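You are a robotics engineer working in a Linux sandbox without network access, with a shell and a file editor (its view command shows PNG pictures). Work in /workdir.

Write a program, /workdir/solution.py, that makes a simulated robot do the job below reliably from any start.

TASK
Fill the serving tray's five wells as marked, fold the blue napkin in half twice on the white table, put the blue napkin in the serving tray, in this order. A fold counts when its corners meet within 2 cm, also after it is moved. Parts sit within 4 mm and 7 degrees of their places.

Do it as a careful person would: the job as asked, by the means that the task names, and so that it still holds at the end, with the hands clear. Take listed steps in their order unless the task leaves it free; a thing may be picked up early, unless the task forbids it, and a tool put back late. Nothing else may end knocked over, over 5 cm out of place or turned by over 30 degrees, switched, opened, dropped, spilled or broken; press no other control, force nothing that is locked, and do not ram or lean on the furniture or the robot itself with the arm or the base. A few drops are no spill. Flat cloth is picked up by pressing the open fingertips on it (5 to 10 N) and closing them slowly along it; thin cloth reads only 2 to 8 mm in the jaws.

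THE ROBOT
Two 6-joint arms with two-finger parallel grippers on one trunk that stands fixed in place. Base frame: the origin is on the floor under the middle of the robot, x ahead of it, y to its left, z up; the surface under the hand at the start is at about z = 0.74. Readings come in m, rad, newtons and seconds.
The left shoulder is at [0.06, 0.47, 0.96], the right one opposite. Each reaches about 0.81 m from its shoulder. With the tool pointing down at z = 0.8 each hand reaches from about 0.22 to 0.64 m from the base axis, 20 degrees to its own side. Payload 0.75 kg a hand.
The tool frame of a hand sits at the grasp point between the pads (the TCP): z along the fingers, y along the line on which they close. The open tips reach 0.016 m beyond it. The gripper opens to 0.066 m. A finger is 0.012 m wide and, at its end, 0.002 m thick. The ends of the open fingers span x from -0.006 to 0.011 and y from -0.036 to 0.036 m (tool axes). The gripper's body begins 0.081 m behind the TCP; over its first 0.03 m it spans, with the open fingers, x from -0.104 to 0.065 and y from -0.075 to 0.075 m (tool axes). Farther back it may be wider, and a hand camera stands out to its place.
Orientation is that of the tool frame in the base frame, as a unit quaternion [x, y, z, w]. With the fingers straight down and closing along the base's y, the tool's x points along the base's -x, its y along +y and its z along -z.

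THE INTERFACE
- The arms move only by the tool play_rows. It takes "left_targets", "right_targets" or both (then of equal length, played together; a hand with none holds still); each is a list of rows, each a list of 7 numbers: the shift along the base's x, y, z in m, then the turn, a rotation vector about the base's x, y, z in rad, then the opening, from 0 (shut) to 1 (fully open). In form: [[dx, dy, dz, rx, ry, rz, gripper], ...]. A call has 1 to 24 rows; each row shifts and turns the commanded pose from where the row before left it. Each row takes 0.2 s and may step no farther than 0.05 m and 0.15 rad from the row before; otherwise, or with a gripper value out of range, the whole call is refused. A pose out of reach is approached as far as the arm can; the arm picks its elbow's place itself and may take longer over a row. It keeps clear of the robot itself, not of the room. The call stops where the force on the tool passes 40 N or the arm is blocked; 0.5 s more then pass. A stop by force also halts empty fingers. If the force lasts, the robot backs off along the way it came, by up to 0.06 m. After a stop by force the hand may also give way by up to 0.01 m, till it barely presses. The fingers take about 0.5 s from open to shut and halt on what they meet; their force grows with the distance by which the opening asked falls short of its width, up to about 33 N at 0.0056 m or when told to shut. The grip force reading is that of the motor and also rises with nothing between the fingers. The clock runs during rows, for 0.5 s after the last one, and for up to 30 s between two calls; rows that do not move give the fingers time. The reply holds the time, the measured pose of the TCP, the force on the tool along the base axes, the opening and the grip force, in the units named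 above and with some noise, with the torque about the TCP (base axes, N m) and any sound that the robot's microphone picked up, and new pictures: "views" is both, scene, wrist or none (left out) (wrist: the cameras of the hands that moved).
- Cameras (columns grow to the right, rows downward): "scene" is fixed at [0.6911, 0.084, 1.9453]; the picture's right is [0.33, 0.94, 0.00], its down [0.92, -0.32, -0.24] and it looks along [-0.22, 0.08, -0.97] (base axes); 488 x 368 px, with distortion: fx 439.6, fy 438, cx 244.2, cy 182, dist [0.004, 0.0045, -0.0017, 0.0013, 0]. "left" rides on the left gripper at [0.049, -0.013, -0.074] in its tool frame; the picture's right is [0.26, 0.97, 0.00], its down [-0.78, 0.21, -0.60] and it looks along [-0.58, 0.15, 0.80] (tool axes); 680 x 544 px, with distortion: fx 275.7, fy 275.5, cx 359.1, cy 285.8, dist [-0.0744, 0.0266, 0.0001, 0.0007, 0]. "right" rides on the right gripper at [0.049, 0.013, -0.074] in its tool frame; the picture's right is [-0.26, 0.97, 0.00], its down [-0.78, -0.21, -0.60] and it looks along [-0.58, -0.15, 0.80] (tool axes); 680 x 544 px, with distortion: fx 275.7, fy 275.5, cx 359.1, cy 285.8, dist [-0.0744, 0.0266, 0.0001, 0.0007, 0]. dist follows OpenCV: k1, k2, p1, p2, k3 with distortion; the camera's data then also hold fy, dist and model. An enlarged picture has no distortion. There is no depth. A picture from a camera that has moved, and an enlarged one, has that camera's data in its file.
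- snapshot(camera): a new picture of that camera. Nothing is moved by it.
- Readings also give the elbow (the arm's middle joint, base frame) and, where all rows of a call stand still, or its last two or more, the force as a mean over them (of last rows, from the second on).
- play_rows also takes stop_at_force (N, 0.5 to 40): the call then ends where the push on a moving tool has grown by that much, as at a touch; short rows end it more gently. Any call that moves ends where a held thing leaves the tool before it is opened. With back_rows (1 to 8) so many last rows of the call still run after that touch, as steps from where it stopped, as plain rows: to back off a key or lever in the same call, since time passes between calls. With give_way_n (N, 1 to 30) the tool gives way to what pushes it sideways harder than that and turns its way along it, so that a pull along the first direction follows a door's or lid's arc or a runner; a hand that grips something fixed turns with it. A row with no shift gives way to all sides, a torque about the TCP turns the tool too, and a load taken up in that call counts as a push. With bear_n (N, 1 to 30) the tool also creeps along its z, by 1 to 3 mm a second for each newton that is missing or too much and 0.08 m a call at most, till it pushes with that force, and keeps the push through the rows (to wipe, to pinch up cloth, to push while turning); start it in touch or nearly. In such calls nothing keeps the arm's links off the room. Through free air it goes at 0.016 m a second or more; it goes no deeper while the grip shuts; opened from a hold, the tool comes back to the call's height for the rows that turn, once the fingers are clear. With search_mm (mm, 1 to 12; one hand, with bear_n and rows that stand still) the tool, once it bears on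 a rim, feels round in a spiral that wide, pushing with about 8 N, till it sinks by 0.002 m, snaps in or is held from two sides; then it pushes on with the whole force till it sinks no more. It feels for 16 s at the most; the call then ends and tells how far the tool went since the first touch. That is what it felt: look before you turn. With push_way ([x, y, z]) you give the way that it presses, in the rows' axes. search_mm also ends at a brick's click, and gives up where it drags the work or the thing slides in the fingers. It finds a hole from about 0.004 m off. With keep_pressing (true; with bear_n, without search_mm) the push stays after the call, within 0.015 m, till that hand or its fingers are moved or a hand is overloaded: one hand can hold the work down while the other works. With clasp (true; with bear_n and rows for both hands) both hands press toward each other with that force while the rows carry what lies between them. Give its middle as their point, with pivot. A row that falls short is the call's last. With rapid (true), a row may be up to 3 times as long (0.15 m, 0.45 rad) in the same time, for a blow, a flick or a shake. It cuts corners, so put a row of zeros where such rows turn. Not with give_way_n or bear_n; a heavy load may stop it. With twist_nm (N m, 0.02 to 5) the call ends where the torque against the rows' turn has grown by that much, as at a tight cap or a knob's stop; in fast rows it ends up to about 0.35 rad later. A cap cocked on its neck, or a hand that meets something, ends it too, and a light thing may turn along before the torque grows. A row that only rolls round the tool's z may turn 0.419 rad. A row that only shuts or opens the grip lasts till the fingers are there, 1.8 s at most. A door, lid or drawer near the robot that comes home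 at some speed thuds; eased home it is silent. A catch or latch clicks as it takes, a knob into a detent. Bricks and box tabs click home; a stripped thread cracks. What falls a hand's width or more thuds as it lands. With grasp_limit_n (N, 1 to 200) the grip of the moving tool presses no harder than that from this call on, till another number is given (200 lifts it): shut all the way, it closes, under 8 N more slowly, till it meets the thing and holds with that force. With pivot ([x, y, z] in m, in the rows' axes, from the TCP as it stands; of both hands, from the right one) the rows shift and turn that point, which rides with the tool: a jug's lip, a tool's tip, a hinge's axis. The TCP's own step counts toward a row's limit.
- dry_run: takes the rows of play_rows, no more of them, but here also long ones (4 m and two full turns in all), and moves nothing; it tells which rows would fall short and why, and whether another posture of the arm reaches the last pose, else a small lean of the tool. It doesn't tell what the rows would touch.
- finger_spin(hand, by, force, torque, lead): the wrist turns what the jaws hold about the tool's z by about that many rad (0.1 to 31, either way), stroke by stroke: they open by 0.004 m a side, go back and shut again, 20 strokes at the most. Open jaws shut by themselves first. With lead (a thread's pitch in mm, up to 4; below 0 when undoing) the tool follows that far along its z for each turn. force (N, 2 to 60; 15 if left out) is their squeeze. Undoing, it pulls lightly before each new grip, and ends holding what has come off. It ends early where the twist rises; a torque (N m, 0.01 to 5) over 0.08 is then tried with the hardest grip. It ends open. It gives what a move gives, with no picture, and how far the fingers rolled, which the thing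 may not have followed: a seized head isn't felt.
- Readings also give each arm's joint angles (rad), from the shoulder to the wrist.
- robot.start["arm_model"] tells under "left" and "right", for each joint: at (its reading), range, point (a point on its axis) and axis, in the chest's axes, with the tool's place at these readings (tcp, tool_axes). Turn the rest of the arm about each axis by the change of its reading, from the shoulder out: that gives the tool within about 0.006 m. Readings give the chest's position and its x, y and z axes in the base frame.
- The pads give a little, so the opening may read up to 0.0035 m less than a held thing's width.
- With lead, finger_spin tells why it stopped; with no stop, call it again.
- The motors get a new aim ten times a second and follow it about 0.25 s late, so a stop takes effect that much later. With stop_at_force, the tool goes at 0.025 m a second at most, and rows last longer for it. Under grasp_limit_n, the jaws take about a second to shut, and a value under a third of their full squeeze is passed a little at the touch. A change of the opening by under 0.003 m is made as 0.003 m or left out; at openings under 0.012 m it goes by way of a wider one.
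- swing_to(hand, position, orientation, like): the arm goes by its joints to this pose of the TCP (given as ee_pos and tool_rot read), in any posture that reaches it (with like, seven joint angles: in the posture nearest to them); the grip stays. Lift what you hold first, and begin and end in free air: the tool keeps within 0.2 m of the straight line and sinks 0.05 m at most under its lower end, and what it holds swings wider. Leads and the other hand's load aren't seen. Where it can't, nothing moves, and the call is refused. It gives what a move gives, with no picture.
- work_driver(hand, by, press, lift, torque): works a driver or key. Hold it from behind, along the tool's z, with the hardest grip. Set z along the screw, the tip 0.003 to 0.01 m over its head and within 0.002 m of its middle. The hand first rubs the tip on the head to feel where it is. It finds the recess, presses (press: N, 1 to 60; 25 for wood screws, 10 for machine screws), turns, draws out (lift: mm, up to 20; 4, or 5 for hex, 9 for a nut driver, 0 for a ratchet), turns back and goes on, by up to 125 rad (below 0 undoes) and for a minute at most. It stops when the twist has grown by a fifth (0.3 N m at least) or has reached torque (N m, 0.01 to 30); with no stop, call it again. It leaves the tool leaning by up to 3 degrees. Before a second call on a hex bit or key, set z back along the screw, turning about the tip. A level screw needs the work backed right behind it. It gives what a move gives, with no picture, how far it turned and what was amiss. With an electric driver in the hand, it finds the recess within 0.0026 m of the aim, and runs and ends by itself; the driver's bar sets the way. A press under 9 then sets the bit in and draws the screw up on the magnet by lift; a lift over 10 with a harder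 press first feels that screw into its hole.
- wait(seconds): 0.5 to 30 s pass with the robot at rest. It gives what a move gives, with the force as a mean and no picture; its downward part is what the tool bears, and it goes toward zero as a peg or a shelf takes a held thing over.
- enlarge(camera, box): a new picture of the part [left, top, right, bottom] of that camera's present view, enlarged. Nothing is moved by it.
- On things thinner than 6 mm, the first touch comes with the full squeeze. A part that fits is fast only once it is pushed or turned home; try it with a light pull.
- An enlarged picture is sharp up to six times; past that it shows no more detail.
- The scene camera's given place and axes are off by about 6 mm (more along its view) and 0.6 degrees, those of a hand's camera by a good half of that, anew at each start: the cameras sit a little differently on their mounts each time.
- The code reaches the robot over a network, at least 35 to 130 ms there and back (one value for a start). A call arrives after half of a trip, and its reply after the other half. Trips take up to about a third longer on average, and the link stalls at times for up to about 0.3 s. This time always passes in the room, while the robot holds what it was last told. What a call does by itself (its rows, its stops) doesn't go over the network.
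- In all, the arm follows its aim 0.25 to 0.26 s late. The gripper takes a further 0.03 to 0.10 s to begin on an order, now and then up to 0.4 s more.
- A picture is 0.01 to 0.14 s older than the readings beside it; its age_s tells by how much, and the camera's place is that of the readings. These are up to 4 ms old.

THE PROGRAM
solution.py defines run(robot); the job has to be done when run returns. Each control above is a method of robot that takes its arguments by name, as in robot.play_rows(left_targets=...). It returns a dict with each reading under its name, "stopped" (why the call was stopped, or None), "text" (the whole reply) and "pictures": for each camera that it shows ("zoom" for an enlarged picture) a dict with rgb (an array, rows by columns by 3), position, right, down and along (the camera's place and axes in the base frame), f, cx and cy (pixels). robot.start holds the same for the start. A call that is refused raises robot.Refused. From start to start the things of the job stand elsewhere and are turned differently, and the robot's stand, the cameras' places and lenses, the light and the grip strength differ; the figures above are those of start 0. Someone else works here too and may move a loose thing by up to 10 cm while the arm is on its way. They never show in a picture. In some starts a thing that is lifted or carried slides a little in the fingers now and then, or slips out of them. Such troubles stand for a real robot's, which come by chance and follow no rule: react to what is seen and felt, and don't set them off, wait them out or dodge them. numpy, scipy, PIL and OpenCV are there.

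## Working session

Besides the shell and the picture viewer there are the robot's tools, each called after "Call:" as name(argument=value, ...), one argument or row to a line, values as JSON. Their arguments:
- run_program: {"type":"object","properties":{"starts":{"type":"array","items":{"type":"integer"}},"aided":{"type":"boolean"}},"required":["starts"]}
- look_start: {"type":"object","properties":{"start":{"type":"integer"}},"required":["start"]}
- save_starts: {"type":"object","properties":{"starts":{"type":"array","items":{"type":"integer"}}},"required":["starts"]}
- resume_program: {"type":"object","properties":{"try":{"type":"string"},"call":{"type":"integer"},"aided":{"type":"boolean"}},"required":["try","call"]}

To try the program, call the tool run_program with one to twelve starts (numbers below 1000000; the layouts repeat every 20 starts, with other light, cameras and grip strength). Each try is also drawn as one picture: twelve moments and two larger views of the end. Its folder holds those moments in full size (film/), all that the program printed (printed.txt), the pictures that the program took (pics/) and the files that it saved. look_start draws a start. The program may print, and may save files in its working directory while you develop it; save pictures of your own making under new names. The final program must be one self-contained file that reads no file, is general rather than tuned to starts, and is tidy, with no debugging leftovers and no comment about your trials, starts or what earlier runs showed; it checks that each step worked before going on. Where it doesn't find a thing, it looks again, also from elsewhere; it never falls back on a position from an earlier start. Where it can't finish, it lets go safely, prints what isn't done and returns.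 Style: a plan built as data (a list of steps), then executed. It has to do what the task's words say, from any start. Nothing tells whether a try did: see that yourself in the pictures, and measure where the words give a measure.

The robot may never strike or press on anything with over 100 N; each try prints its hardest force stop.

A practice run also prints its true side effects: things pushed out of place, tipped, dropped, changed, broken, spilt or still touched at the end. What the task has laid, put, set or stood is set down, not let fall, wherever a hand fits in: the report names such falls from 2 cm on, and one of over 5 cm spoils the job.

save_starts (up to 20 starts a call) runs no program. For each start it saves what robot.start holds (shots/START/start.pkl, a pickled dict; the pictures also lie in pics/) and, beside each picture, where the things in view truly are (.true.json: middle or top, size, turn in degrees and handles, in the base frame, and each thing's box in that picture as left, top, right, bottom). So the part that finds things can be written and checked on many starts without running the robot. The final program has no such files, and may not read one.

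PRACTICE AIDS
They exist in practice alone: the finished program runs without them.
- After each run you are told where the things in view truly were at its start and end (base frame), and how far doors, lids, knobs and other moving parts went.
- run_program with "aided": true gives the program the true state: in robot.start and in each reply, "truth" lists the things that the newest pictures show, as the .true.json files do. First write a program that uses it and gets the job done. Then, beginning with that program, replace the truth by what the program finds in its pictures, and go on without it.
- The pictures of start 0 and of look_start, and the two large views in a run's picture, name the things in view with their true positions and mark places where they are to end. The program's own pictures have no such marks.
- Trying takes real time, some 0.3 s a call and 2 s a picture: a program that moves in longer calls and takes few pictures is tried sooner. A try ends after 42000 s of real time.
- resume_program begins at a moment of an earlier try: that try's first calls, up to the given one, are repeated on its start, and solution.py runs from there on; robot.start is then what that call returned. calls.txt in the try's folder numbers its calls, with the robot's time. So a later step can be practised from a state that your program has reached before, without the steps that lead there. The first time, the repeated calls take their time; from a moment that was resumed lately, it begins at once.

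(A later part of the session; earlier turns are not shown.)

```bash
cd /workdir && cat src/b_arm.py
```

```text
# ---------------------------------------------------------------- the arms

FULL_OPENING = 0.066
TIP = np.array([0.0035, 0.0, 0.016])
FINGER_OUTLINE = np.array([[0.01593, 0.01748, -0.02], [0.00856, 0.0005, 0.01757],
                           [-0.00134, 0.00007, 0.01647], [-0.02433, 0.00638, -0.048]])
FINGER_LOOK = (1.0, 0.9, 0.9, 0.0)
MOVING_JOINTS = [0, 1, 3, 4, 5, 6]
LONGEST_SPAN = 0.586


class Trouble(Exception):
    """A step did not work out."""


def finger_outlines(width):
    return [(FINGER_OUTLINE + [0, width / 2, 0]) * [1, side, 1] for side in (-1, 1)]


def finger_edges(width):
    edges = Edges()
    for outline in finger_outlines(width):
        for index, count in enumerate((14, 5, 20)):
            ends = outline[index:index + 2]
            edges += Edges.line(*(ends if outline[0, 1] > 0 else ends[::-1]), FINGER_LOOK, count)
    return edges


class Arm:
    """One arm: its kinematics, and what the pictures have shown of how its tool truly lies.

    The error of the readings is put down to offsets of the six joints, of the tool on the wrist, and of the whole arm
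    in the scene camera's frame. Each fitted hand picture refines these offsets.
    """

    SPREAD = np.r_[0.012, 0.012, 0.015, 0.03, 0.025, 0.04, [0.001] * 3, 0.004, 0.004, 0.01, 0.015, 0.015, 0.002, 0.012]
    UNEXPLAINED = np.r_[[0.001] * 3, [0.003] * 3]

    def __init__(self, name, start):
        self.name, self.hand = name, 1 if name == "right" else -1
        model = start["arm_model"][name]
        chest = pose(start["chest position"], np.array(start["chest axes"]).T)
        self.joint_points = apply(chest, np.array(model["point"])[MOVING_JOINTS])
        self.joint_axes = unit(np.array(model["axis"])[MOVING_JOINTS] @ chest[:3, :3].T)
        self.rest_angles = np.array(model["at"])[MOVING_JOINTS]
        self.limits = np.array(model["range"])[MOVING_JOINTS]
        self.rest_tool = chest @ pose(model["tcp"], Rotation.from_matrix(np.array(model["tool_axes"]).T).as_matrix())
        self.shoulder = self.joint_points[1]
        self.wrist = apply(inverse(self.rest_tool), self.joint_points[4])
        self.offsets = np.zeros(len(self.SPREAD))
        self.covariance = np.diag(self.SPREAD ** 2)
        self.extra = np.zeros(6)
        self.read(start)
        self.aim, self.opening = self.reading, min(self.width, FULL_OPENING)
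        self.mount = inverse(self.reading) @ View(start["pictures"][name]).camera
        self.mount_share = 0.5

    def read(self, reply):
        name = self.name
        self.reading = pose(reply[name + "_ee_pos"], Rotation.from_quat(reply[name + "_tool_rot"]).as_matrix())
        self.angles = np.array(reply[name + "_joint angles"])[MOVING_JOINTS]
        self.width = reply[name + "_width"]
        self.force = np.array(reply.get(name + "_mean force", reply[name + "_contact_force"]))
        self.torque = np.array(reply[name + "_wrist_torque"])

    def rows(self, plan):
        """The rows of play_rows for a list of readings with their openings; too long a step is made up later."""
        rows, aim = [], self.aim
        for reading, width in plan:
            step = gap(aim, reading)
            step /= max(1.0, np.linalg.norm(step[:3]) / 0.0495, np.linalg.norm(step[3:]) / 0.148)
            rows.append([*step.tolist(), float(np.clip(width / FULL_OPENING, 0, 1))])
            aim = nudged(aim, step)
        return rows

    def kinematics(self, angles):
        """The tool's pose at these joint angles, and how it moves with each of them."""
        frame, axes, points = np.eye(4), [], []
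        for axis, point, change in zip(self.joint_axes, self.joint_points, angles - self.rest_angles):
            axes.append(frame[:3, :3] @ axis)
            points.append(apply(frame, point))
            rotation = cv2.Rodrigues(axis * change)[0]
            frame = frame @ pose(point - rotation @ point, rotation)
        tool = frame @ self.rest_tool
        return tool, np.r_[np.cross(axes, tool[:3, 3] - points).T, np.transpose(axes)]

    def angles_for(self, tool, wrist=None):
        """The joint angles that give this pose, with the elbow up and the wrist bent down (1), up (-1) or as it is."""
        reach = apply(tool, self.wrist) - self.shoulder
        rest_reach = self.joint_points[4] - self.shoulder
        swing = wrap(heading(reach) - heading(rest_reach)) * self.joint_axes[0, 2]
        angles = np.r_[self.rest_angles[0] + swing, 0.3, 1.6, 0.0, 1.2, 0.0]
        angles[5] = turn_vector(tool[:3, :3] @ self.kinematics(angles)[0][:3, :3].T) @ self.kinematics(angles)[1][3:, 5]
        for _ in range(14):
            reached, slopes = self.kinematics(angles)
            step = np.linalg.solve(slopes.T @ slopes + 1e-5 * np.eye(6), slopes.T @ gap(reached, tool))
            angles = angles + step / max(1.0, 2.5 * abs(step).max())
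            if abs(step).max() < 1e-3:
                break
        if angles[4] * (wrist or self.angles[4]) < 0:
            angles[3:] = angles[3:] * [1, -1, 1] + [np.pi, 0, np.pi]
        return np.r_[angles[:3], wrap(angles[3:])]

    def span(self, tool):
        """How far the arm is stretched; a wrist below the shoulder counts for more, as the shoulder nears its stop."""
        reach = apply(tool, self.wrist) - self.shoulder - self.shift
        return np.linalg.norm(reach) + 0.28 * max(0.0, -reach[2])

    @property
    def shift(self):
        """Where the base's origin lies by the scene camera's reckoning."""
        return self.offsets[12:15]

    def bearing(self, point):
        return heading(point - self.shoulder)

    def reaches(self, tool, spare=0.0):
        if self.span(tool) > LONGEST_SPAN - spare:
            return False
        angles = self.angles_for(tool)
        return bool((angles > self.limits[:, 0] + 0.12).all() and (angles < self.limits[:, 1] - 0.12).all())

    def leaning(self, tool, axis=None, spare=0.0):
        """This pose, leant about the fingertips (and about the axis, if given) just enough to be in reach."""
        tip = apply(tool, TIP)
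        axis = np.cross(UP, level(self.bearing(tip))) if axis is None else axis
        options = [nudged(tool, np.r_[0, 0, 0, axis * angle * way], tip)
                   for angle in np.arange(0, 1.0, 0.01) for way in (1, -1)]
        fitting = [option for option in options if self.span(option) <= LONGEST_SPAN - spare]
        return fitting[0] if fitting else min(options, key=self.span)

    def effects(self, reading, angles):
        """How each of the offsets shifts and turns the tool."""
        axes = np.kron(np.eye(2), reading[:3, :3])
        about_up = np.r_[np.cross(UP, reading[:3, 3] - [0.5, 0.1, 0]), UP]
        return np.c_[self.kinematics(angles)[1], axes, np.eye(6)[:, :3], about_up]

    @property
    def tool(self):
        """Where the tool truly is."""
        return nudged(self.reading, self.effects(self.reading, self.angles) @ self.offsets + self.extra)

    def reading_for(self, tool, wrist=None):
        """The reading at which the tool truly has this pose."""
        error = self.effects(tool, self.angles_for(tool, wrist)) @ self.offsets + self.extra
        return nudged(tool, -error)

    def run_up(self, reading):
        """A pose just short of this one for every joint; coming from there, friction holds the arm back alike."""
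        slopes = self.kinematics(self.angles_for(reading))[1]
        sideways = -np.sign(slopes[:3, 0] @ slopes[:3, 3])
        return nudged(reading, -slopes @ np.radians([0.9, 2.2, -1.5, 2.0 * sideways, -2.2, 2.0]))

    def find_mount(self, view):
        """Finds where the hand camera sits on the tool from the outline of the fingers."""
        edges = finger_edges(self.width)
        across, along = np.arange(-0.010, 0.0101, 0.0014), np.arange(-0.018, 0.0181, 0.003)
        shifts = grid(across, across, along) @ self.mount[:3, :3].T
        rough = best_camera(view, edges, self.mount, np.zeros(3), np.c_[shifts, 0 * shifts], 4)
        spread = np.r_[[0.006] * 3, [0.005] * 3]
        fit = Fit(view, lambda x: edges, lambda x: nudged(self.mount, x * spread), gap(self.mount, rough) / spread)
        if fit.share > self.mount_share and fit.count > 40:
            self.mount, self.mount_share = nudged(self.mount, fit.x * spread), fit.share

    def view(self, picture):
        """A hand picture with the camera's true pose as far as known, and the fingers marked as hiding the rest."""
        view = View(picture)
        if self.mount_share < 0.75 and self.width > 0.06:
            self.find_mount(view)
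        view.camera = self.tool @ self.mount
        for back, tip, far_tip, root in finger_outlines(self.width):
            outline = np.r_[np.linspace(tip + 1.8 * (back - tip), tip, 8),
                            np.linspace(far_tip, far_tip + 1.3 * (root - far_tip), 8)]
            pixels = view.project(outline, self.mount)
            border = view.size[0] * (tip[1] > 0)
            rest = [[pixels[-1, 0], 2 * view.size[1]], [border, 2 * view.size[1]], [border, pixels[0, 1]]]
            cv2.fillPoly(view.hidden, [np.r_[pixels, rest].astype(np.int32)], 1)
        view.hidden = cv2.dilate(view.hidden, np.ones((5, 5)))
        return view

    def take_bearings(self, view, edges_from, least=50):
        """Refines the offsets from known edges in a hand picture; edges_from(eye) gives those seen from there."""
        effects = self.effects(self.reading, self.angles)
        root = np.linalg.cholesky(self.covariance)
        steps = np.c_[effects @ root, np.diag(self.UNEXPLAINED)]
        expected = effects @ self.offsets
        tool = nudged(self.reading, expected)
        camera, guess = tool @ self.mount, np.zeros(steps.shape[1])
        edges = edges_from(camera[:3, 3])
        doubt = np.linalg.norm(steps, axis=1)
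        if doubt[3:].max() > 0.012 or doubt[:3].max() > 0.004:
            shifts, turns = np.arange(-0.036, 0.0361, 0.006), np.arange(-0.12, 0.121, 0.03)
            rough = best_camera(view, edges, camera, tool[:3, 3], grid(shifts, shifts, [0], [0], [0], turns), 5)
            shifts, turns = np.array([-0.005, 0, 0.005]), np.arange(-0.03, 0.031, 0.015)
            rough = best_camera(view, edges, rough, tool[:3, 3], grid(shifts, shifts, shifts, turns, turns, turns), 3)
            guess = np.linalg.pinv(steps) @ gap(tool, rough @ inverse(self.mount))
        fit = Fit(view, lambda x: edges, lambda x: nudged(self.reading, expected + steps @ x) @ self.mount, guess)
        note("bearings", self.name, fit.count, round(fit.share, 2), round(np.linalg.norm(fit.x), 1), 1e3 * (steps @ fit.x))
        if fit.count < least or fit.share < 0.6 or np.linalg.norm(fit.x) > 6:
            return False
        size = len(self.offsets)
        self.offsets = self.offsets + root @ fit.x[:size]
        self.covariance = root @ fit.covariance[:size, :size] @ root.T + np.diag((0.01 * self.SPREAD) ** 2)
        self.extra = self.UNEXPLAINED * fit.x[size:]
        view.camera = self.tool @ self.mount
        return True


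def between(start, end, share):
    return nudged(start, share * gap(start, end))


def straight(start, end, step):
    """Poses from after start up to end, no farther apart than step."""
    way = gap(start, end)
    count = int(max(1, np.ceil(np.linalg.norm(way[:3]) / step), np.ceil(np.linalg.norm(way[3:]) / 0.14)))
    return [nudged(start, way * (index + 1) / count) for index in range(count)]


def raised(tool, height):
    return pose(tool[:3, 3] + UP * height, tool)


def tip_at(point, axes):
    """The tool pose that puts the middle between the fingertips at this point."""
    return pose(point - axes[:3, :3] @ TIP, axes)


class Body:
    """The robot: moves its arms to true poses and takes its pictures."""

    def __init__(self, robot):
        self.robot = robot
        self.arms = {name: Arm(name, robot.start) for name in HANDS}
        self.left, self.right = self.arms["left"], self.arms["right"]
        self.overview = View(robot.start["pictures"]["scene"])
        self.pictures = {}
        for arm in self.arms.values():
            arm.view(robot.start["pictures"][arm.name])

    def play(self, ways, openings=None, **options):
        """Plays a list of readings for each arm, a row each; returns why the arms stopped early, if they did.

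        An arm's opening is one number, reached gradually, or a list with one for each row. Where an arm falls a
        little short of a row, the remaining rows are played all the same.
        """
        count = max(len(way) for way in ways.values())
        plans = {}
        for arm, way in ways.items():
            opening = (openings or {}).get(arm, arm.opening)
            widths = opening if np.ndim(opening) else np.linspace(arm.opening, opening, count + 1)[1:]
            plans[arm] = list(zip(way + way[-1:] * (count - len(way)), widths))
        done = 0
        while done < count:
            last = min(done + 24, count)
            rows = {arm.name + "_targets": arm.rows(plan[done:last]) for arm, plan in plans.items()}
            reply = self.robot.play_rows(**rows, **{key: value for key, value in options.items()
                                                    if last == count or key != "views"})
            short = re.search(r"out of reach.*?row (\d+)", reply["text"])
            done = done + int(short.group(1)) if short else last
            self.pictures = reply["pictures"]
            for arm in self.arms.values():
                arm.read(reply)
            trace(self, reply, plans)
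            for arm, plan in plans.items():
                arm.aim, arm.opening = plan[done - 1]
                lag = np.linalg.norm(gap(arm.reading, arm.aim)[:3])
                if short and lag > 0.04:
                    arm.aim = arm.reading
                    raise Trouble("a pose is out of the arm's reach")
                if reply["stopped"] or lag > 0.025 or "bear_n" in options or f"{arm.name} hand out of" in reply["text"]:
                    arm.aim = arm.reading
            if reply["stopped"]:
                return reply["stopped"]
        return None

    def route(self, arm, tools, step):
        """Readings that lead through these true poses; a wide turn goes the way round that the wrist allows."""
        way = [arm.aim]
        for tool in tools:
            ends = way[-1], arm.reading_for(tool)
            if np.linalg.norm(gap(*ends)[3:]) > 0.5:
                halfway = arm.kinematics(np.mean([arm.angles_for(end) for end in ends], 0))[0]
                if np.linalg.norm(gap(halfway, between(*ends, 0.5))[3:]) > 1.2:
                    way += straight(way[-1], pose(between(*ends, 0.5)[:3, 3], halfway), step)
            way += straight(way[-1], ends[1], step)
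        return way[1:]

    def move(self, goals, openings=None, step=0.045, rest=0, **options):
        """Moves each arm through its true pose or list of them; the arms start together."""
        ways = {arm: self.route(arm, goal if isinstance(goal, list) else [goal], step) for arm, goal in goals.items()}
        return self.play({arm: way + way[-1:] * rest for arm, way in ways.items()}, openings, **options)

    def swing(self, arm, tool, wrist):
        """Goes by the joints to a true pose, with the wrist bent down (1) or up (-1)."""
        reading = arm.reading_for(tool, wrist)
        reply = self.robot.swing_to(hand=arm.name, position=reading[:3, 3].tolist(),
                                    orientation=Rotation.from_matrix(reading[:3, :3]).as_quat().tolist(),
                                    like=np.insert(arm.angles_for(reading, wrist), 2, 0.0).tolist())
        self.pictures = {}
        arm.read(reply)
        arm.aim = arm.reading
        trace(self, reply, [arm])
        if reply["stopped"] or arm.angles[4] * wrist < 0:
            raise Trouble("the wrist did not turn over")

    def bend(self, arm, tool, wrist, **options):
        """Goes to a true pose with the wrist bent the other way, by rows that lead through the straight wrist."""
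        ends = arm.angles_for(arm.aim), arm.angles_for(arm.reading_for(tool, wrist), wrist)
        poses = [arm.kinematics(ends[0] + share * (ends[1] - ends[0]))[0] for share in np.linspace(0, 1, 41)]
        lengths = np.array([gap(*pair) for pair in zip(poses, poses[1:])]).reshape(-1, 2, 3)
        count = int(np.ceil(40 * (np.linalg.norm(lengths, axis=2) / [0.025, 0.12]).max()))
        way = [arm.kinematics(ends[0] + share * (ends[1] - ends[0]))[0] for share in np.linspace(0, 1, count + 1)[1:]]
        self.play({arm: way + way[-1:]}, **options)
        note("bend", np.degrees(ends[0]), np.degrees(ends[1]), np.degrees(arm.angles), count)
        return arm.angles[4] * wrist > 0

    def grip(self, openings, rows=1, **options):
        return self.play({arm: [arm.aim] * rows for arm in openings}, openings, **options)

    def settle(self, goals, via=None, openings=None, within=(0.0007, 0.006), tries=3, **options):
        """Brings the arms to their true poses despite the joints' friction, by way of the poses in via."""
        readings = {arm: arm.reading_for(goal) for arm, goal in goals.items()}
        for attempt in range(tries):
            ways = {}
            for arm, reading in readings.items():
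                way = [arm.aim] + self.route(arm, (via or {}).get(arm, []) if attempt == 0 else [], 0.045)
                start = arm.run_up(reading)
                ways[arm] = way[1:] + straight(way[-1], start, 0.045) + [start, between(start, reading, 0.6), reading, reading]
            stopped = self.play(ways, openings, **(options if tries == 1 else {}))
            if stopped:
                raise Trouble(f"an arm was stopped on its way ({stopped})")
            errors = {arm: gap(arm.reading, reading) for arm, reading in readings.items()}
            for arm in readings:
                note("settle", arm.name, 1e3 * errors[arm][:3], np.degrees(errors[arm][3:]))
                arm.aim = arm.reading
            readings = {arm: readings[arm] for arm, error in errors.items()
                        if np.linalg.norm(error[:3]) > within[0] or np.linalg.norm(error[3:]) > within[1]}
            if not readings:
                break

    def hand_view(self, arm):
        """What the hand camera shows now."""
        if arm.name not in self.pictures:
            self.pictures.update(self.robot.snapshot(camera=arm.name)["pictures"])
        return arm.view(self.pictures[arm.name])

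    def scene_view(self, points=None):
        """A new picture from the scene camera, enlarged round the points if there are any."""
        if points is None:
            return View(self.robot.snapshot(camera="scene")["pictures"]["scene"])
        pixels = self.overview.project(points)
        low = np.clip(pixels.min(0), 0, self.overview.size - 20)
        high = np.clip(pixels.max(0), low + 20, self.overview.size)
        return View(self.robot.enlarge(camera="scene", box=[int(v) for v in (*low, *high)])["pictures"]["zoom"])
```

```bash
cd /workdir && cat src/c_cloth_see.py src/z_dev.py
```

```text
# ---------------------------------------------------------------- seeing the napkin

CLOTH_Z = TABLE_Z + 0.0015
CHECK_LOOK = (0.85, 0.52, 0.17, 0.25)
CHECK_PITCH, STRIPE, CHECKS = 0.0603, 0.0133, 6
HALF_SIDE = CHECKS * CHECK_PITCH / 2
WORK_AREA = ((0.16, -0.42), (0.86, 0.62))


class Map:
    """A picture redrawn as seen from straight above, on a level plane; rows run along x and columns along y."""

    def __init__(self, view, low, high, height, cell=0.001):
        self.low, self.cell, self.height = np.array(low[:2], float), cell, height
        axes = [np.arange(a, b, cell) for a, b in zip(low[:2], high[:2])]
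        self.points = grid(*axes, [height]).reshape(len(axes[0]), len(axes[1]), 3)
        pixels = view.project(self.points)
        self.seen = view.sees(pixels, 0)
        self.rgb = view.colour(pixels, 0.5) * self.seen[..., None]
        bright = self.rgb[self.seen] if self.seen.any() else np.ones((1, 3))
        self.white = np.median(bright[bright.min(1) >= np.percentile(bright.min(1), 85)], 0)
        self.shade = self.rgb / np.maximum(self.white, 1)

    def place(self, columns_rows):
        cells = np.asarray(columns_rows, float).reshape(-1, 2)[:, ::-1]
        return np.c_[self.low + cells * self.cell, np.full(len(cells), self.height)]

    def cells(self, points):
        return ((np.asarray(points)[..., :2] - self.low) / self.cell)[..., ::-1]

    def blueness(self):
        red, _, blue = np.moveaxis(self.shade, -1, 0)
        return (blue - red) / (blue + red + 0.1)


def check_edges(plan):
    """The outlines of the napkin's dark squares."""
    dark = plan.blueness() > 0.27
    red = cv2.GaussianBlur(plan.shade[..., 0], (0, 0), 0.8)
    slope = np.stack(np.gradient(cv2.GaussianBlur(red, (0, 0), 1.2))[::-1], -1)
    edges = Edges()
    for outline in cv2.findContours(dark.astype(np.uint8), cv2.RETR_LIST, cv2.CHAIN_APPROX_NONE)[0]:
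        if cv2.contourArea(outline) * plan.cell ** 2 < 4e-4:
            continue
        cells = outline[::8, 0].astype(np.float32)
        outward = unit(sample(slope, cells))
        offsets = np.arange(-4, 4.1, 0.25)
        rise = np.maximum(np.gradient(sample(red, cells[:, None] + outward[:, None] * offsets[:, None]), axis=1), 0)
        weights = np.maximum(rise - 0.5 * rise.max(1, keepdims=True), 0) + 1e-9
        cells = cells + outward * ((weights * offsets).sum(1) / weights.sum(1))[:, None]
        across = np.c_[outward[:, ::-1], np.zeros(len(cells))]
        edges += Edges(plan.place(cells), np.cross(UP, across), [CHECK_LOOK] * len(cells))[rise.sum(1) > 0.2]
    return edges


def flat(point, yaw):
    """A frame on the table."""
    return pose([point[0], point[1], TABLE_Z], turn(UP * yaw))


def rigid_fit(points, places):
    """The level shift and turn that take the points closest to the places."""
    a, b = points - points.mean(0), places - places.mean(0)
    rotation = turn(UP * np.arctan2(np.cross(a, b)[:, 2].sum(), (a * b)[:, :2].sum()))
    return pose(places.mean(0) - rotation @ points.mean(0), rotation)


class Cloth:
    """What a picture shows of the napkin: its outline, the middles of its whole dark squares, and their edges."""

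    def __init__(self, view, height=CLOTH_Z, area=WORK_AREA):
        self.plan = plan = Map(view, *area, height)
        self.blue = blue = cv2.GaussianBlur(plan.blueness(), (0, 0), 1.0) * (plan.shade[..., 2] > 0.3)
        cloth = cv2.morphologyEx((blue > 0.045).astype(np.uint8), cv2.MORPH_CLOSE, np.ones((5, 5)))
        labels, count = ndimage.label(cv2.morphologyEx(cloth, cv2.MORPH_OPEN, np.ones((3, 3))))
        darks = ndimage.sum(blue > 0.27, labels, np.arange(count + 1))
        if darks[1:].max(initial=0) * plan.cell ** 2 < 0.003:
            raise Trouble("the napkin is not in sight")
        mask = ndimage.binary_fill_holes(labels == 1 + darks[1:].argmax())
        self.outline = plan.place(cv2.findContours(mask.astype(np.uint8), cv2.RETR_EXTERNAL, cv2.CHAIN_APPROX_NONE)[0][0])
        self.share = mask.sum() * plan.cell ** 2 / (2 * HALF_SIDE) ** 2
        self.edges = check_edges(plan)
        red = cv2.GaussianBlur(plan.shade[..., 0], (0, 0), 0.8)
        dark = mask & (red < (np.median(red[mask & (blue > 0.27)]) + np.median(red[mask & (blue < 0.2)])) / 2)
        dark = cv2.morphologyEx(dark.astype(np.uint8), cv2.MORPH_OPEN, np.ones((7, 7)))
        _, _, stats, middles = cv2.connectedComponentsWithStats(dark)
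        sizes = stats[:, cv2.CC_STAT_AREA] * (plan.cell / (CHECK_PITCH - STRIPE)) ** 2
        self.squares = plan.place(middles[(sizes > 0.8) & (sizes < 1.25)])

    def box(self):
        """The frame of the smallest rectangle round the outline, turned by 45 degrees at most, and its sides."""
        corners = cv2.boxPoints(cv2.minAreaRect(self.outline[:, :2].astype(np.float32)))
        frame = flat(corners.mean(0), wrap(4 * heading(corners[1] - corners[0])) / 4)
        return frame, np.ptp(apply(inverse(frame), self.outline), axis=0)[:2]

    def blueness_at(self, points):
        return sample(self.blue, self.plan.cells(points))


class Weave:
    """The napkin's own shape, taken while it lies open: where its threads run, in a frame at its middle."""

    def __init__(self, cloth):
        frame, _ = cloth.box()
        if len(cloth.squares) < 30:
            raise Trouble("the napkin is not seen lying open")
        local = apply(inverse(frame), cloth.squares)[:, :2]
        index = np.round((local - (local.min(0) + local.max(0)) / 2) / CHECK_PITCH - 0.5) + 0.5
        self.threads = np.c_[index * CHECK_PITCH, np.zeros(len(index))]
        for axis, way in enumerate(np.eye(3)[:2]):
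            beyond = [cloth.squares[index[:, axis] * side > 2] + side * CHECK_PITCH / 2 * frame[:3, axis] for side in (-1, 1)]
            low, high = (np.median(cloth.blueness_at(points)) for points in beyond)
            self.threads += np.sign(low - high) * STRIPE / 2 * way
        self.frame = rigid_fit(self.threads, cloth.squares)
        self.squares = apply(inverse(self.frame), cloth.squares)
        nearness = self.nearness(self.threads)
        self.weights = np.linalg.solve(nearness + 0.01 * np.eye(len(nearness)), self.squares - self.threads)

    def nearness(self, threads):
        distances = np.linalg.norm(np.reshape(threads, (-1, 1, 3)) - self.threads, axis=2)
        return np.exp(-0.5 * (distances / 0.08) ** 2)

    def at(self, along, across):
        """Where the point that far from the middle, counted along the threads, lies in the napkin's frame."""
        threads = np.stack(np.broadcast_arrays(along, across, 0.0), -1)
        return threads + (self.nearness(threads) @ self.weights).reshape(threads.shape)

    def top_layer(self, cloth, guess, uppermost):
        """The napkin's frame as it lies for the part that is uppermost (a test on thread places), from a guess."""
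        own = self.squares[uppermost(self.threads)]
        for reach in (0.029, 0.015, 0.006):
            distances = np.linalg.norm(apply(guess, own)[:, None] - cloth.squares, axis=2)
            matched = distances.min(1, initial=1) < reach
            if matched.sum() < max(2, len(own) / 2):
                raise Trouble("the napkin's top layer does not lie flat")
            guess = rigid_fit(own[matched], cloth.squares[distances.argmin(1)[matched]])
        return guess


# ---- development aids
import time, os, pickle
np.set_printoptions(precision=1, suppress=True, linewidth=200)
T0 = time.time()
CALLS = [0]
TRUTH = {}
LOG = open("log.txt", "w") if "runs" in os.getcwd() else None
def say(*a): print(*a, file=LOG, flush=True)
def note(*a): say("   ", *a)
def trace(body, reply, plans):
    odd = [l for l in reply["text"].split("\n") if not l.startswith(("left_", "right_", "chest", "t:")) and "joints allow" not in l]
    o = f'[{CALLS[0]}] t={reply["t"]:.1f} ({time.time()-T0:.0f})'
    for arm in plans: o += f' | {arm.name[0]} {1e3*arm.tool[:3,3]} F{arm.force} T{100*arm.torque} w{1e3*arm.width:.1f}'
    say(o, *odd, reply["stopped"] or "")
class Spy:
    def __init__(s, robot):
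        s._r = robot; s.start = robot.start; s.Refused = robot.Refused; s.log = [("start", {}, robot.start)]; s._see(robot.start)
    def _see(s, r):
        seen = set()
        for t in r.get("truth") or []:
            if t["name"] not in seen: TRUTH[t["name"]] = t; seen.add(t["name"])
    def __getattr__(s, name):
        def call(**k):
            r = getattr(s._r, name)(**k); CALLS[0] += 1; s._see(r)
            if LOG: pickle.dump((name, k, {a: b for a, b in r.items() if a != "pictures"}), open("calls.pkl", "ab"))
            return r
        return call
def nap(tag=""):
    t = TRUTH.get("blue napkin")
    if t is None: return
    c = np.array(t["own_corners"]); d = lambda i, j: round(1e3 * np.linalg.norm(c[i] - c[j]))
    say("    NAPKIN", tag, (1e3 * c).round().astype(int).tolist(), t["top_z"], t["lies_open"], "d03 d12 d01 d23 d02 d13", d(0, 3), d(1, 2), d(0, 1), d(2, 3), d(0, 2), d(1, 3)); return c
def start_number():
    import re
    return int(re.search(r"start(\d+)", os.getcwd()).group(1))
```

```bash
cd /workdir && cat dev/base.py dev/scoop.py dev/e10.py
```

```text
PARK = {"left": pose([0.24, 0.56, 1.0], pointing_down(0.0)), "right": pose([0.24, -0.50, 1.0], pointing_down(0.0))}
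DOWN = [0, 0, -1]
def table_points(low=(0.24, -0.34), high=(0.72, 0.24)):
    return grid([low[0], high[0]], [low[1], high[1]], [TABLE_Z])
def park(body, arms, yaw=0.0):
    body.move({a: [a.leaning(raised(a.tool @ pose([0, 0, -0.03]), max(0, 0.90 - a.tool[2, 3])), spare=0.015), pose(PARK[a.name][:3, 3], pointing_down(yaw * (1 if a.name == "right" else -1)))] for a in arms}, step=0.049)
def look(body, tag, height=CLOTH_Z, points=None):
    c = Cloth(body.scene_view(table_points() if points is None else points), height); nap(tag)
    f, sides = c.box(); note("seen", 1e3 * f[:2, 3], np.degrees(heading(f[:3, 0])).round(1), 1e3 * sides, round(c.share, 3), len(c.squares)); return c
class Grip:
    def __init__(s, tool, opening, inward=None, sweep=0.0, tilt=(0, 0), hover=0.012):
        s.tool, s.opening, s.inward, s.sweep, s.tilt, s.hover = tool, opening, np.zeros(3) if inward is None else inward, sweep, np.radians(tilt), hover
    def at(s, share):
        """pose when the fingers have come this share of their way"""
        angle = s.tilt[0] + share * (s.tilt[1] - s.tilt[0])
        return nudged(s.tool, np.r_[s.inward * s.sweep * share * s.opening / 2, angle * np.cross(s.inward, UP)], apply(s.tool, TIP))
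def pinch(body, cloth, grips, force, tilt=0.9, via=None, lift=0.04, rows=11):
    body.move({a: (via or {}).get(a, []) + [a.leaning(raised(g.at(0), 0.08), g.tool[:3, 1], 0.004)] for a, g in grips.items()}, {a: g.opening for a, g in grips.items()}, rest=1, views="wrist")
    for a in grips: a.take_bearings(body.hand_view(a), lambda eye: cloth.edges)
    goals = {}
    for a, g in grips.items():
        t = g.at(0); out = level(a.bearing(t[:3, 3]))
        goals[a] = nudged(t, np.r_[UP * g.hover - (0.0015 + 0.00045 * force) * out, np.radians(tilt) * np.cross(UP, out)], apply(t, TIP))
    body.settle(goals, within=(0.0015, 0.006), tries=3)
    body.grip({a: g.opening for a, g in grips.items()}, rows=10, bear_n=force, push_way=DOWN, views="wrist")
    for a, g in grips.items():
        t = g.at(0); e = gap(t, a.tool); note("pressed", a.name, 1e3 * e[:3], np.degrees(e[3:]))
    ways, widths = {}, {}
    for a, g in grips.items():
        widths[a] = list(np.linspace(g.opening, 0.013, rows + 1)[1:]) + [0.0] * 4
        ways[a] = [nudged(a.aim, gap(g.at(0), g.at(1 - w / g.opening))) @ pose([0.001 * ((i + 1) % 2), 0, 0]) for i, w in enumerate(widths[a])]
    body.play(ways, widths, bear_n=force, push_way=DOWN, views="wrist")
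    for a, g in grips.items():
        e = gap(g.at(1), a.tool); note("closed", a.name, 1e3 * e[:3], np.degrees(e[3:]), "WIDTH", round(a.width * 1e3, 1))
    nap("closed")
    body.move({a: raised(a.tool, lift) for a in grips}, step=0.02, rest=1, views="wrist")
    for a in grips: a.aim = a.reading
    return all(a.width > 0.0012 for a in grips)
def carry(body, spots, origin, end, length, roll, extra=0.03, over=0.0, ratio=1.18, release=0.02, taut=0.0, hook=None, rolling=False, ridge=0.022):
    rel = {a: inverse(origin) @ t for a, t in spots.items()}
    rel = {a: pose(t[:3, 3] + [0, np.sign(t[1, 3]) * taut / 2, 0], t) for a, t in rel.items()}
    def at(frame): return {a: a.leaning(frame @ rel[a], frame[:3, 1] if rolling else None, spare=0.012) for a in spots}
    def go(frames, step, **k):
        poses = [at(f) for f in frames]; body.move({a: [p[a] for p in poses] for a in spots}, step=step, **k)
    def back(d, h, r=0.0): return end @ pose([-d, 0, h], turn([0, r, 0]))
    run = ratio * length + extra; high = length + 0.02 + over
    top = raised(pose(origin[:3, 3] + [-0.02, 0, 0], origin), high); start = back(run, high, roll / 2)
    go([between(origin, top, 0.5), top] + [between(top, start, k / 4) for k in range(1, 5)], 0.025, rest=2, views="both"); nap("hanging")
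    if hook: hook()
    down = [back(run, length + 0.02, roll / 2)] * (over > 0)
    go(down + [back((run + extra) / 2, length / 2 + 0.017, roll * 0.75), back(extra, 0.014, roll), back(0, 0.004, roll)], 0.018, rest=1)
    for a in spots: a.aim = a.reading
    go([back(0, 0.012, roll)], 0.02, rest=1, views="both"); nap("laid")
    for a in spots: a.aim = a.reading
    body.grip({a: release for a in spots})
    go([back(-ridge, 0.018, roll / 2), back(-ridge - 0.008, 0.05), back(-0.02, 0.1)], 0.015, views="wrist")
def run(robot):
    try: trial(robot)
    except Trouble as t: say("TROUBLE", t)
    except Exception:
        import traceback; say("CRASH", traceback.format_exc())
        if LOG is None: raise
def corners(): return np.array(TRUTH["blue napkin"]["own_corners"]) * 1e3
def worst(tag):
    if not TRUTH: return 0
    c = corners(); w = np.linalg.norm(c[:, None] - c, axis=2).max(); say("WORST", tag, round(w), (c - c.mean(0)).round().astype(int)[:, :2].tolist()); return w
def fold1(body, end, opening=0.047, taut=0.0, yaw1=0.0, away=False, extra=0.03, twist=0.0, bias=0.0):
    L, R = body.left, body.right
    park(body, (L, R), 0.8); c = look(body, "start"); w = Weave(c); map_truth(c)
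    pts = {a: apply(w.frame, w.at(bias + side * twist, side * (HALF_SIDE - 0.018))) for a, side in ((L, 1), (R, -1))}
    across = heading(pts[R] - pts[L]); spots = {}
    for a, yaw in ((L, across), (R, across + np.pi)):
        t = tip_at(pts[a], pointing_down(yaw)); spots[a] = a.leaning(t, t[:3, 1], 0.012)
    if not pinch(body, c, {a: Grip(t, opening) for a, t in spots.items()}, 4): raise Trouble("FAILED pinch 1")
    carry(body, spots, flat((pts[L] + pts[R]) / 2, across - np.pi / 2 + np.pi * away), flat(np.add(end, (L.shift + R.shift)[:2] / 2), np.pi + yaw1 + np.pi * away), 0.181 - opening / 2, np.radians(15), taut=taut, extra=extra)
    return w

SEEN = [np.eye(3)[:2]]
def corner_of(outline, frame, signs, reach=0.035):
    local = apply(inverse(frame), outline)[:, :2] * signs
    near = local[np.linalg.norm(local - local[local.sum(1).argmax()], axis=1) < reach]
    return apply(frame, np.r_[near.max(0) * signs, 0])
def map_truth(c):
    if not TRUTH: return
    f = c.box()[0]; seen = np.array([corner_of(c.outline, f, np.array(s), 0.01)[:2] for s in ((-1, 1), (-1, -1), (1, -1), (1, 1))])
    SEEN[0] = cv2.estimateAffinePartial2D(corners()[:, :2] / 1e3, seen, method=cv2.LMEDS)[0]
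    note("truth map residual", 1e3 * (seen_corners()[:, :2] - seen).ravel())
def seen_corners():
    c = corners() / 1e3; return np.c_[np.c_[c[:, :2], np.ones(4)] @ SEEN[0].T, c[:, 2]]
HAND_BOXES = np.array([[[-0.026, -0.076, -0.098], [0.026, 0.076, -0.068]], [[-0.106, -0.023, -0.135], [-0.03, 0.023, -0.092]], [[0.02, -0.03, -0.088], [0.066, 0.03, -0.062]],
                       [[-0.03, -0.03, -0.23], [0.03, 0.03, -0.098]], [[-0.027, -0.06, -0.068], [0.027, 0.06, -0.04]]])
HAND_POINTS = np.concatenate([grid(*np.linspace(low, high, 5).T) for low, high in HAND_BOXES])
def clearance(one, other):
    p = apply(inverse(one) @ other, HAND_POINTS)[:, None]
    return np.linalg.norm(np.maximum(np.maximum(HAND_BOXES[:, 0] - p, p - HAND_BOXES[:, 1]), 0), axis=2).min()
def keep(name, view):
    pickle.dump({k: (v.astype(np.uint8) if k == "rgb" else v) for k, v in view.__dict__.items() if k != "_blurred"}, open(f"{name}.pkl", "wb"))
def caught(grip_arm, which):
    tip = apply(grip_arm.tool, TIP); c = seen_corners()[which]
    note("corners from the tip", (1e3 * (c - tip)).round().astype(int).tolist(), "width", round(1e3 * grip_arm.width, 1))
    return bool((c[:, 2] > tip[2] - 0.028).all() and (np.linalg.norm(c - tip, axis=1) < 0.05).all())
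def approach(body, nears, goals):
    """comes to the goals without turning back, making up for the lag seen on the way"""
    body.move(nears, step=0.02, rest=1)
    ways = {}
    for a, goal in goals.items():
        lag = gap(a.reading, a.aim); note("lag", a.name, 1e3 * lag[:3], np.degrees(lag[3:]))
        ways[a] = straight(a.aim, nudged(a.reading_for(goal), lag), 0.012); ways[a] += ways[a][-1:]
    body.play(ways, views="wrist")
    for a, goal in goals.items(): e = gap(goal, a.tool); note("arrived", a.name, 1e3 * e[:3], np.degrees(e[3:]))
def dustpan(arm, tip, way, lean, opening):
    """rear fingertip at tip; the fingers lean so that they point along the heading way"""
    ahead = level(way); tilt = turn(np.cross(ahead, UP) * lean)
    return tip_at(tip + tilt @ ahead * opening / 2, tilt @ pointing_down(way - arm.hand * np.pi / 2))
def rear_tip(arm, tool=None, width=None):
    tool = arm.tool if tool is None else tool
    return apply(tool, TIP + [0, -arm.hand * (arm.width if width is None else width) / 2, 0])
def border(outline, point, outward, width=0.008):
    """the outline's outermost place on the line through point along outward"""
    offsets = outline - point; near = abs(offsets @ np.cross(UP, outward)) < width; reach = offsets[near] @ outward
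    return point + outward * np.median(reach[reach > reach.max() - 0.006])
def end_frame(outline, along, length=0.11):
    """frame at the far corner of the end that along points to: y along, x across"""
    for _ in range(2):
        part = outline[outline @ along > (outline @ along).max() - length]
        box = cv2.boxPoints(cv2.minAreaRect(part[:, :2].astype(np.float32))); along = level(heading(along) + wrap(4 * (heading(box[1] - box[0]) - heading(along))) / 4)
    return along
def state(tag, arm, goal, axes):
    say("AT", tag, "tip off", 1e3 * axes @ (rear_tip(arm) - goal), "corners", (1e3 * (seen_corners() - rear_tip(arm) * [1, 1, 0] - UP * TABLE_Z) @ axes.T).round().astype(int).tolist(), "top", TRUTH["blue napkin"]["top_z"], "w", round(1e3 * arm.width, 1))
def glide(body, arm, tools, step, opening=None, force=None):
    way = body.route(arm, tools, step); way += way[-1:]
    if force: way[-1] = way[-1] @ pose([0.001, 0, 0])
    body.play({arm: way}, None if opening is None else {arm: opening}, views="wrist", **(dict(bear_n=force, push_way=DOWN) if force else {}))
class Hold:
    """a flat grip on the napkin's end: spot is the cloth's point at the fingertips, as it lay"""
    def __init__(s, arm, spot, across, inward, angle):
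        s.arm, s.spot, s.across, s.inward = arm, spot, across, inward
        s.flat = dustpan(arm, spot, heading(across) + arm.hand * angle, np.pi / 2, 0)
    def at(s, point, flip, inward=None):
        """the tool with its tips at the point and the held edge turned up by flip"""
        yaw = 0 if inward is None else heading(inward) - heading(s.inward)
        return tip_at(point, turn(UP * yaw) @ turn(np.cross(UP, s.inward) * np.radians(flip)) @ s.flat[:3, :3])
def scoop(body, arm, c, v, via):
    frame, sides = c.box(); across, inward = frame[:3, 0], frame[:3, 1] * arm.hand; axes = np.array([across, inward, UP]); lean, w = np.radians(v["lean"]), v["opening"]
    middle = frame[:3, 3]; nose = border(c.outline, middle, -across); side = border(c.outline, nose + 0.02 * across, -inward)
    nose = border(c.outline, side + inward * v["entry"], -across)
    far = (c.outline[(c.outline - side) @ inward < 0.05] - nose) @ across; width = far.max(); note("nose", 1e3 * nose, "side", 1e3 * side, "width", 1e3 * width)
    def way(angle): return heading(across) + arm.hand * np.radians(angle)
    first = way(v["first"]); ahead = level(way(v["first"] / 2)); start = nose - 0.014 * ahead
    body.move({arm: via}, {arm: w}); body.swing(arm, dustpan(arm, nose + 0.03 * across + UP * 0.11, first, lean, w), -1)
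    body.move({arm: dustpan(arm, nose + 0.02 * across + UP * 0.07, first, lean, w)}, rest=1, views="wrist")
    arm.take_bearings(body.hand_view(arm), lambda eye: c.edges)
    for h, back in ((0.028, 0.008), (0.010, 0.0)):
        glide(body, arm, [dustpan(arm, start - back * ahead + UP * h, first, lean, w)], 0.02); state("hover", arm, start, axes); arm.aim = arm.reading
    body.grip({arm: w}, rows=7, bear_n=v["force"], push_way=DOWN, views="wrist"); state("down", arm, start, axes)
    floor = rear_tip(arm)[2]
    def low(p, lift=0.0): return p * [1, 1, 0] + UP * (floor + lift)
    under = nose + v["under"] * ahead
    glide(body, arm, [dustpan(arm, low(under, v["dip"]), first, lean, w)], v["step"]); state("in", arm, under, axes)
    def along(a): return border(c.outline, nose + a * across, -inward, 0.012) + inward * (v["depth"] + v["hidden"] * a / 0.18)
    turned = way(v["plough"])
    glide(body, arm, [dustpan(arm, low(under + s * (along(0.045) - under), v["dip"] + s * v["rise"]), first + s * (turned - first), lean, w) for s in np.linspace(0, 1, 11)[1:]], 0.01); state("turned", arm, along(0.045), axes)
    stops = np.linspace(0.045, width - v["from"], 5)[1:]
    glide(body, arm, [dustpan(arm, low(along(a), v["dip"] + v["rise"]), turned, lean, w) for a in stops], v["slide"]); state("slid", arm, along(stops[-1]), axes)
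    if v["grip"] != v["plough"]:
        glide(body, arm, [dustpan(arm, low(along(stops[-1]), v["dip"] + v["rise"]), turned + s * (way(v["grip"]) - turned), lean, w) for s in (0.33, 0.66, 1)], 0.01); turned = way(v["grip"])
    arm.aim = arm.reading
    spot = rear_tip(arm); widths = list(np.linspace(w, 0.013, 5)[1:]) + [0.0] * 3; shares = [0.3, 0.55, 0.8, 1, 1, 1, 1]
    tools = [dustpan(arm, spot + UP * 0.008 * s, turned, lean + s * (np.radians(47) - lean), x) for s, x in zip(shares, widths)]
    body.play({arm: [arm.reading_for(t) @ pose([0.001 * (i % 2), 0, 0]) for i, t in enumerate(tools)]}, {arm: widths}, views="wrist"); state("shut", arm, spot, axes)
    return Hold(arm, rear_tip(arm) * [1, 1, 0] + UP * TABLE_Z, across, inward, np.radians(v["grip"]))
def lift(body, hold, which):
    arm = hold.arm; bearing = arm.bearing(hold.spot); now = heading(arm.tool[:3, 2])
    body.move({arm: dustpan(arm, hold.spot + UP * 0.045, bearing + np.clip(wrap(now - bearing), -0.3, 0.3), np.radians(52), 0)}, step=0.02, rest=1, views="wrist"); good = held(arm, which)
    if not body.bend(arm, dustpan(arm, hold.spot + UP * 0.10 - 0.01 * hold.inward, bearing, np.radians(20), 0), 1, views="wrist"): raise Trouble("wrist not back")
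    return good and held(arm, which)
def let_go(body, arm, outward, opening=0.046):
    widths = [0.014, 0.025, 0.036, opening]
    body.play({arm: [nudged(arm.aim, np.r_[outward * (x / 2 + 0.003), 0, 0, 0]) for x in widths]}, {arm: widths}, views="wrist"); nap("opened")
    body.move({arm: [arm.leaning(raised(arm.tool, h), spare=0.004) for h in (0.03, 0.08)]}, step=0.02, views="wrist")
def spread(tag, along):
    c = seen_corners() * 1e3; w = np.linalg.norm(c[:, None] - c, axis=2).max(); axes = np.array([along, np.cross(along, UP), UP])
    say("SPREAD", tag, round(w), ((c - c.mean(0) * [1, 1, 0] - [0, 0, 740]) @ axes.T).round().astype(int).tolist()); return w
def held(arm, which):
    c = seen_corners()[which]; say("HELD", (1e3 * (apply(inverse(arm.tool), c) - TIP)).round().astype(int).tolist(), "w", round(1e3 * arm.width, 1))
    return arm.width > 0.0008 and (np.linalg.norm(c - rear_tip(arm), axis=1) < 0.11).all() and (c[:, 2] > TABLE_Z + 0.01).all()
def fold2(body, v):
    R = body.right
    for attempt in range(2):
        park(body, (body.left, R) if attempt == 0 else (R,), 0.0); c = look(body, "fold1", TABLE_Z + 0.0035, table_points((0.26, -0.32), (0.6, 0.18))); before = seen_corners()
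        hold = scoop(body, R, c, v, [pose([0.38, -0.26, 0.92], pointing_down(-0.8))]); spot, across, along = hold.spot, hold.across, hold.inward
        offset = before[[1, 2]].mean(0) - spot; e, d = offset @ across, -offset @ along; note("corner across, depth", 1e3 * e, 1e3 * d)
        def at(s, h, flip): return R.leaning(hold.at(spot + along * s + UP * h, flip, along), spare=0.008)
        if lift(body, hold, [1, 2]): break
        body.move({R: [at(-0.03, 0.06, 80), at(-0.05, 0.012, 70)]}, step=0.02); let_go(body, R, -along); v = {**v, **v["retry"]}
    else: raise Trouble("no flat grip")
    body.move({R: [at(-0.02, 0.16, 75), at(-0.03, 0.205, 80)]}, step=0.025, rest=1, views="wrist"); held(R, [1, 2])
    body.move({R: [at(0.03, 0.185, 85), at(0.07, 0.155, 90)]}, step=0.025, rest=1, views="both")
    c = look(body, "drawn", TABLE_Z + 0.0035, table_points((0.26, -0.32), (0.6, 0.18))); along = end_frame(c.outline, along); across = np.cross(along, UP); note("heading", np.degrees(heading(along)))
    def goal(): return (seen_corners()[[0, 3]].mean(0) - e * across - (d + v["extra"]) * along) * [1, 1, 0] + UP * TABLE_Z
    spot = goal(); note("goal", 1e3 * spot)
    body.move({R: [at(-0.075, 0.12, 90), at(-0.03, 0.065, (90 + v["last"]) / 2), at(-0.012, 0.035, v["last"])]}, step=0.018, rest=1, views="both"); spread("low", along); R.aim = R.reading; spot = goal()
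    body.move({R: at(0, 0.009, v["last"])}, step=0.01, rest=2, views="both"); R.aim = R.reading; state("laid", R, spot, np.array([across, along, UP])); spread("laid", along)
    let_go(body, R, along); park(body, (R,), 0.0)
    c = look(body, "fold2", TABLE_Z + 0.006, table_points((0.26, -0.32), (0.6, 0.1))); spread("fold2", along); return c
def transport(body, c, v):
    L = body.left
    for attempt in range(2):
        hold = scoop(body, L, c, v, [pose([0.38, 0.08, 0.94], pointing_down(0.8))]); spot, inward = hold.spot, hold.inward; spread("shut", -inward)
        def at(s, h, flip, side=0.0): return L.leaning(hold.at(spot + (inward + side * np.cross(UP, inward)) * s + UP * h, flip, inward), spare=0.008)
        if lift(body, hold, [0, 1, 2, 3]): break
        body.move({L: [at(-0.02, 0.06, 80), at(-0.04, 0.012, 70)]}, step=0.02); let_go(body, L, -inward); park(body, (L,), 0.0); v = {**v, **v["retry"]}
        c = look(body, "again", TABLE_Z + 0.006, table_points((0.26, -0.32), (0.6, 0.1))); spread("again", -inward)
    else: raise Trouble("no flat grip on four")
    body.move({L: [at(0.0, 0.2, 80), at(0.0, 0.27, 90)]}, step=0.03, rest=1, views="both"); held(L, [0, 1, 2, 3])
    spot, inward = np.array([0.345, 0.09, TABLE_Z]) + L.shift * [1, 1, 0], level(np.radians(-25)); k = -v["skew"]
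    body.move({L: at(0.19, 0.26, 90, k)}, step=0.03, rest=1, views="both"); body.scene_view(table_points((0.3, -0.2), (0.6, 0.2)))
    body.move({L: [at(0.18, 0.2, 90, k), at(0.1, 0.1, 80, k), at(0.025, 0.024, 70, k), at(0, 0.012, 70)]}, step=0.018, rest=1, views="both"); L.aim = L.reading; spread("laid", -inward)
    let_go(body, L, -inward); park(body, (L,), 0.0)
    look(body, "moved", TABLE_Z + 0.006, table_points((0.26, -0.2), (0.6, 0.2))); spread("moved", -inward)
STARTS = [0, 1, 2, 3, 4, 5, 8, 9, 10, 11, 15, 18]
def trial(robot):
    s = start_number(); body = Body(Spy(robot)); k = STARTS.index(s)
    v = {"lean": 57, "opening": 0.055, "force": 3, "step": 0.0035, "slide": 0.008, "hidden": 0.009, "from": 0.045, "extra": 0.003,
         **({"entry": 0.028, "first": 0, "under": 0.022}, {"entry": 0.012, "first": 30, "under": 0.018}, {"entry": 0.018, "first": 15, "under": 0.018})[k % 3],
         "plough": (45, 55)[k // 3 % 2], "grip": (55, 55, 70, 70)[k // 3], "depth": (0.012, 0.016)[k % 2], "dip": (0.0, -0.002)[k // 2 % 2], "rise": (0.002, 0.005)[k // 6], "last": (90, 100)[k // 2 % 2]}
    v["retry"] = {"force": 5, "depth": 0.02, "under": 0.026, "entry": 0.03, "first": 0, "dip": -0.003}
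    say("VARIANT", v)
    fold1(body, (0.364, -0.06))
    c = fold2(body, v)
    transport(body, c, {**v, "hidden": 0.0, "opening": 0.062, "from": 0.05, "depth": v["depth"] + 0.005, "grip": (90, 70)[k % 2], "skew": (0.0, 0.45)[k // 2 % 2]})
```

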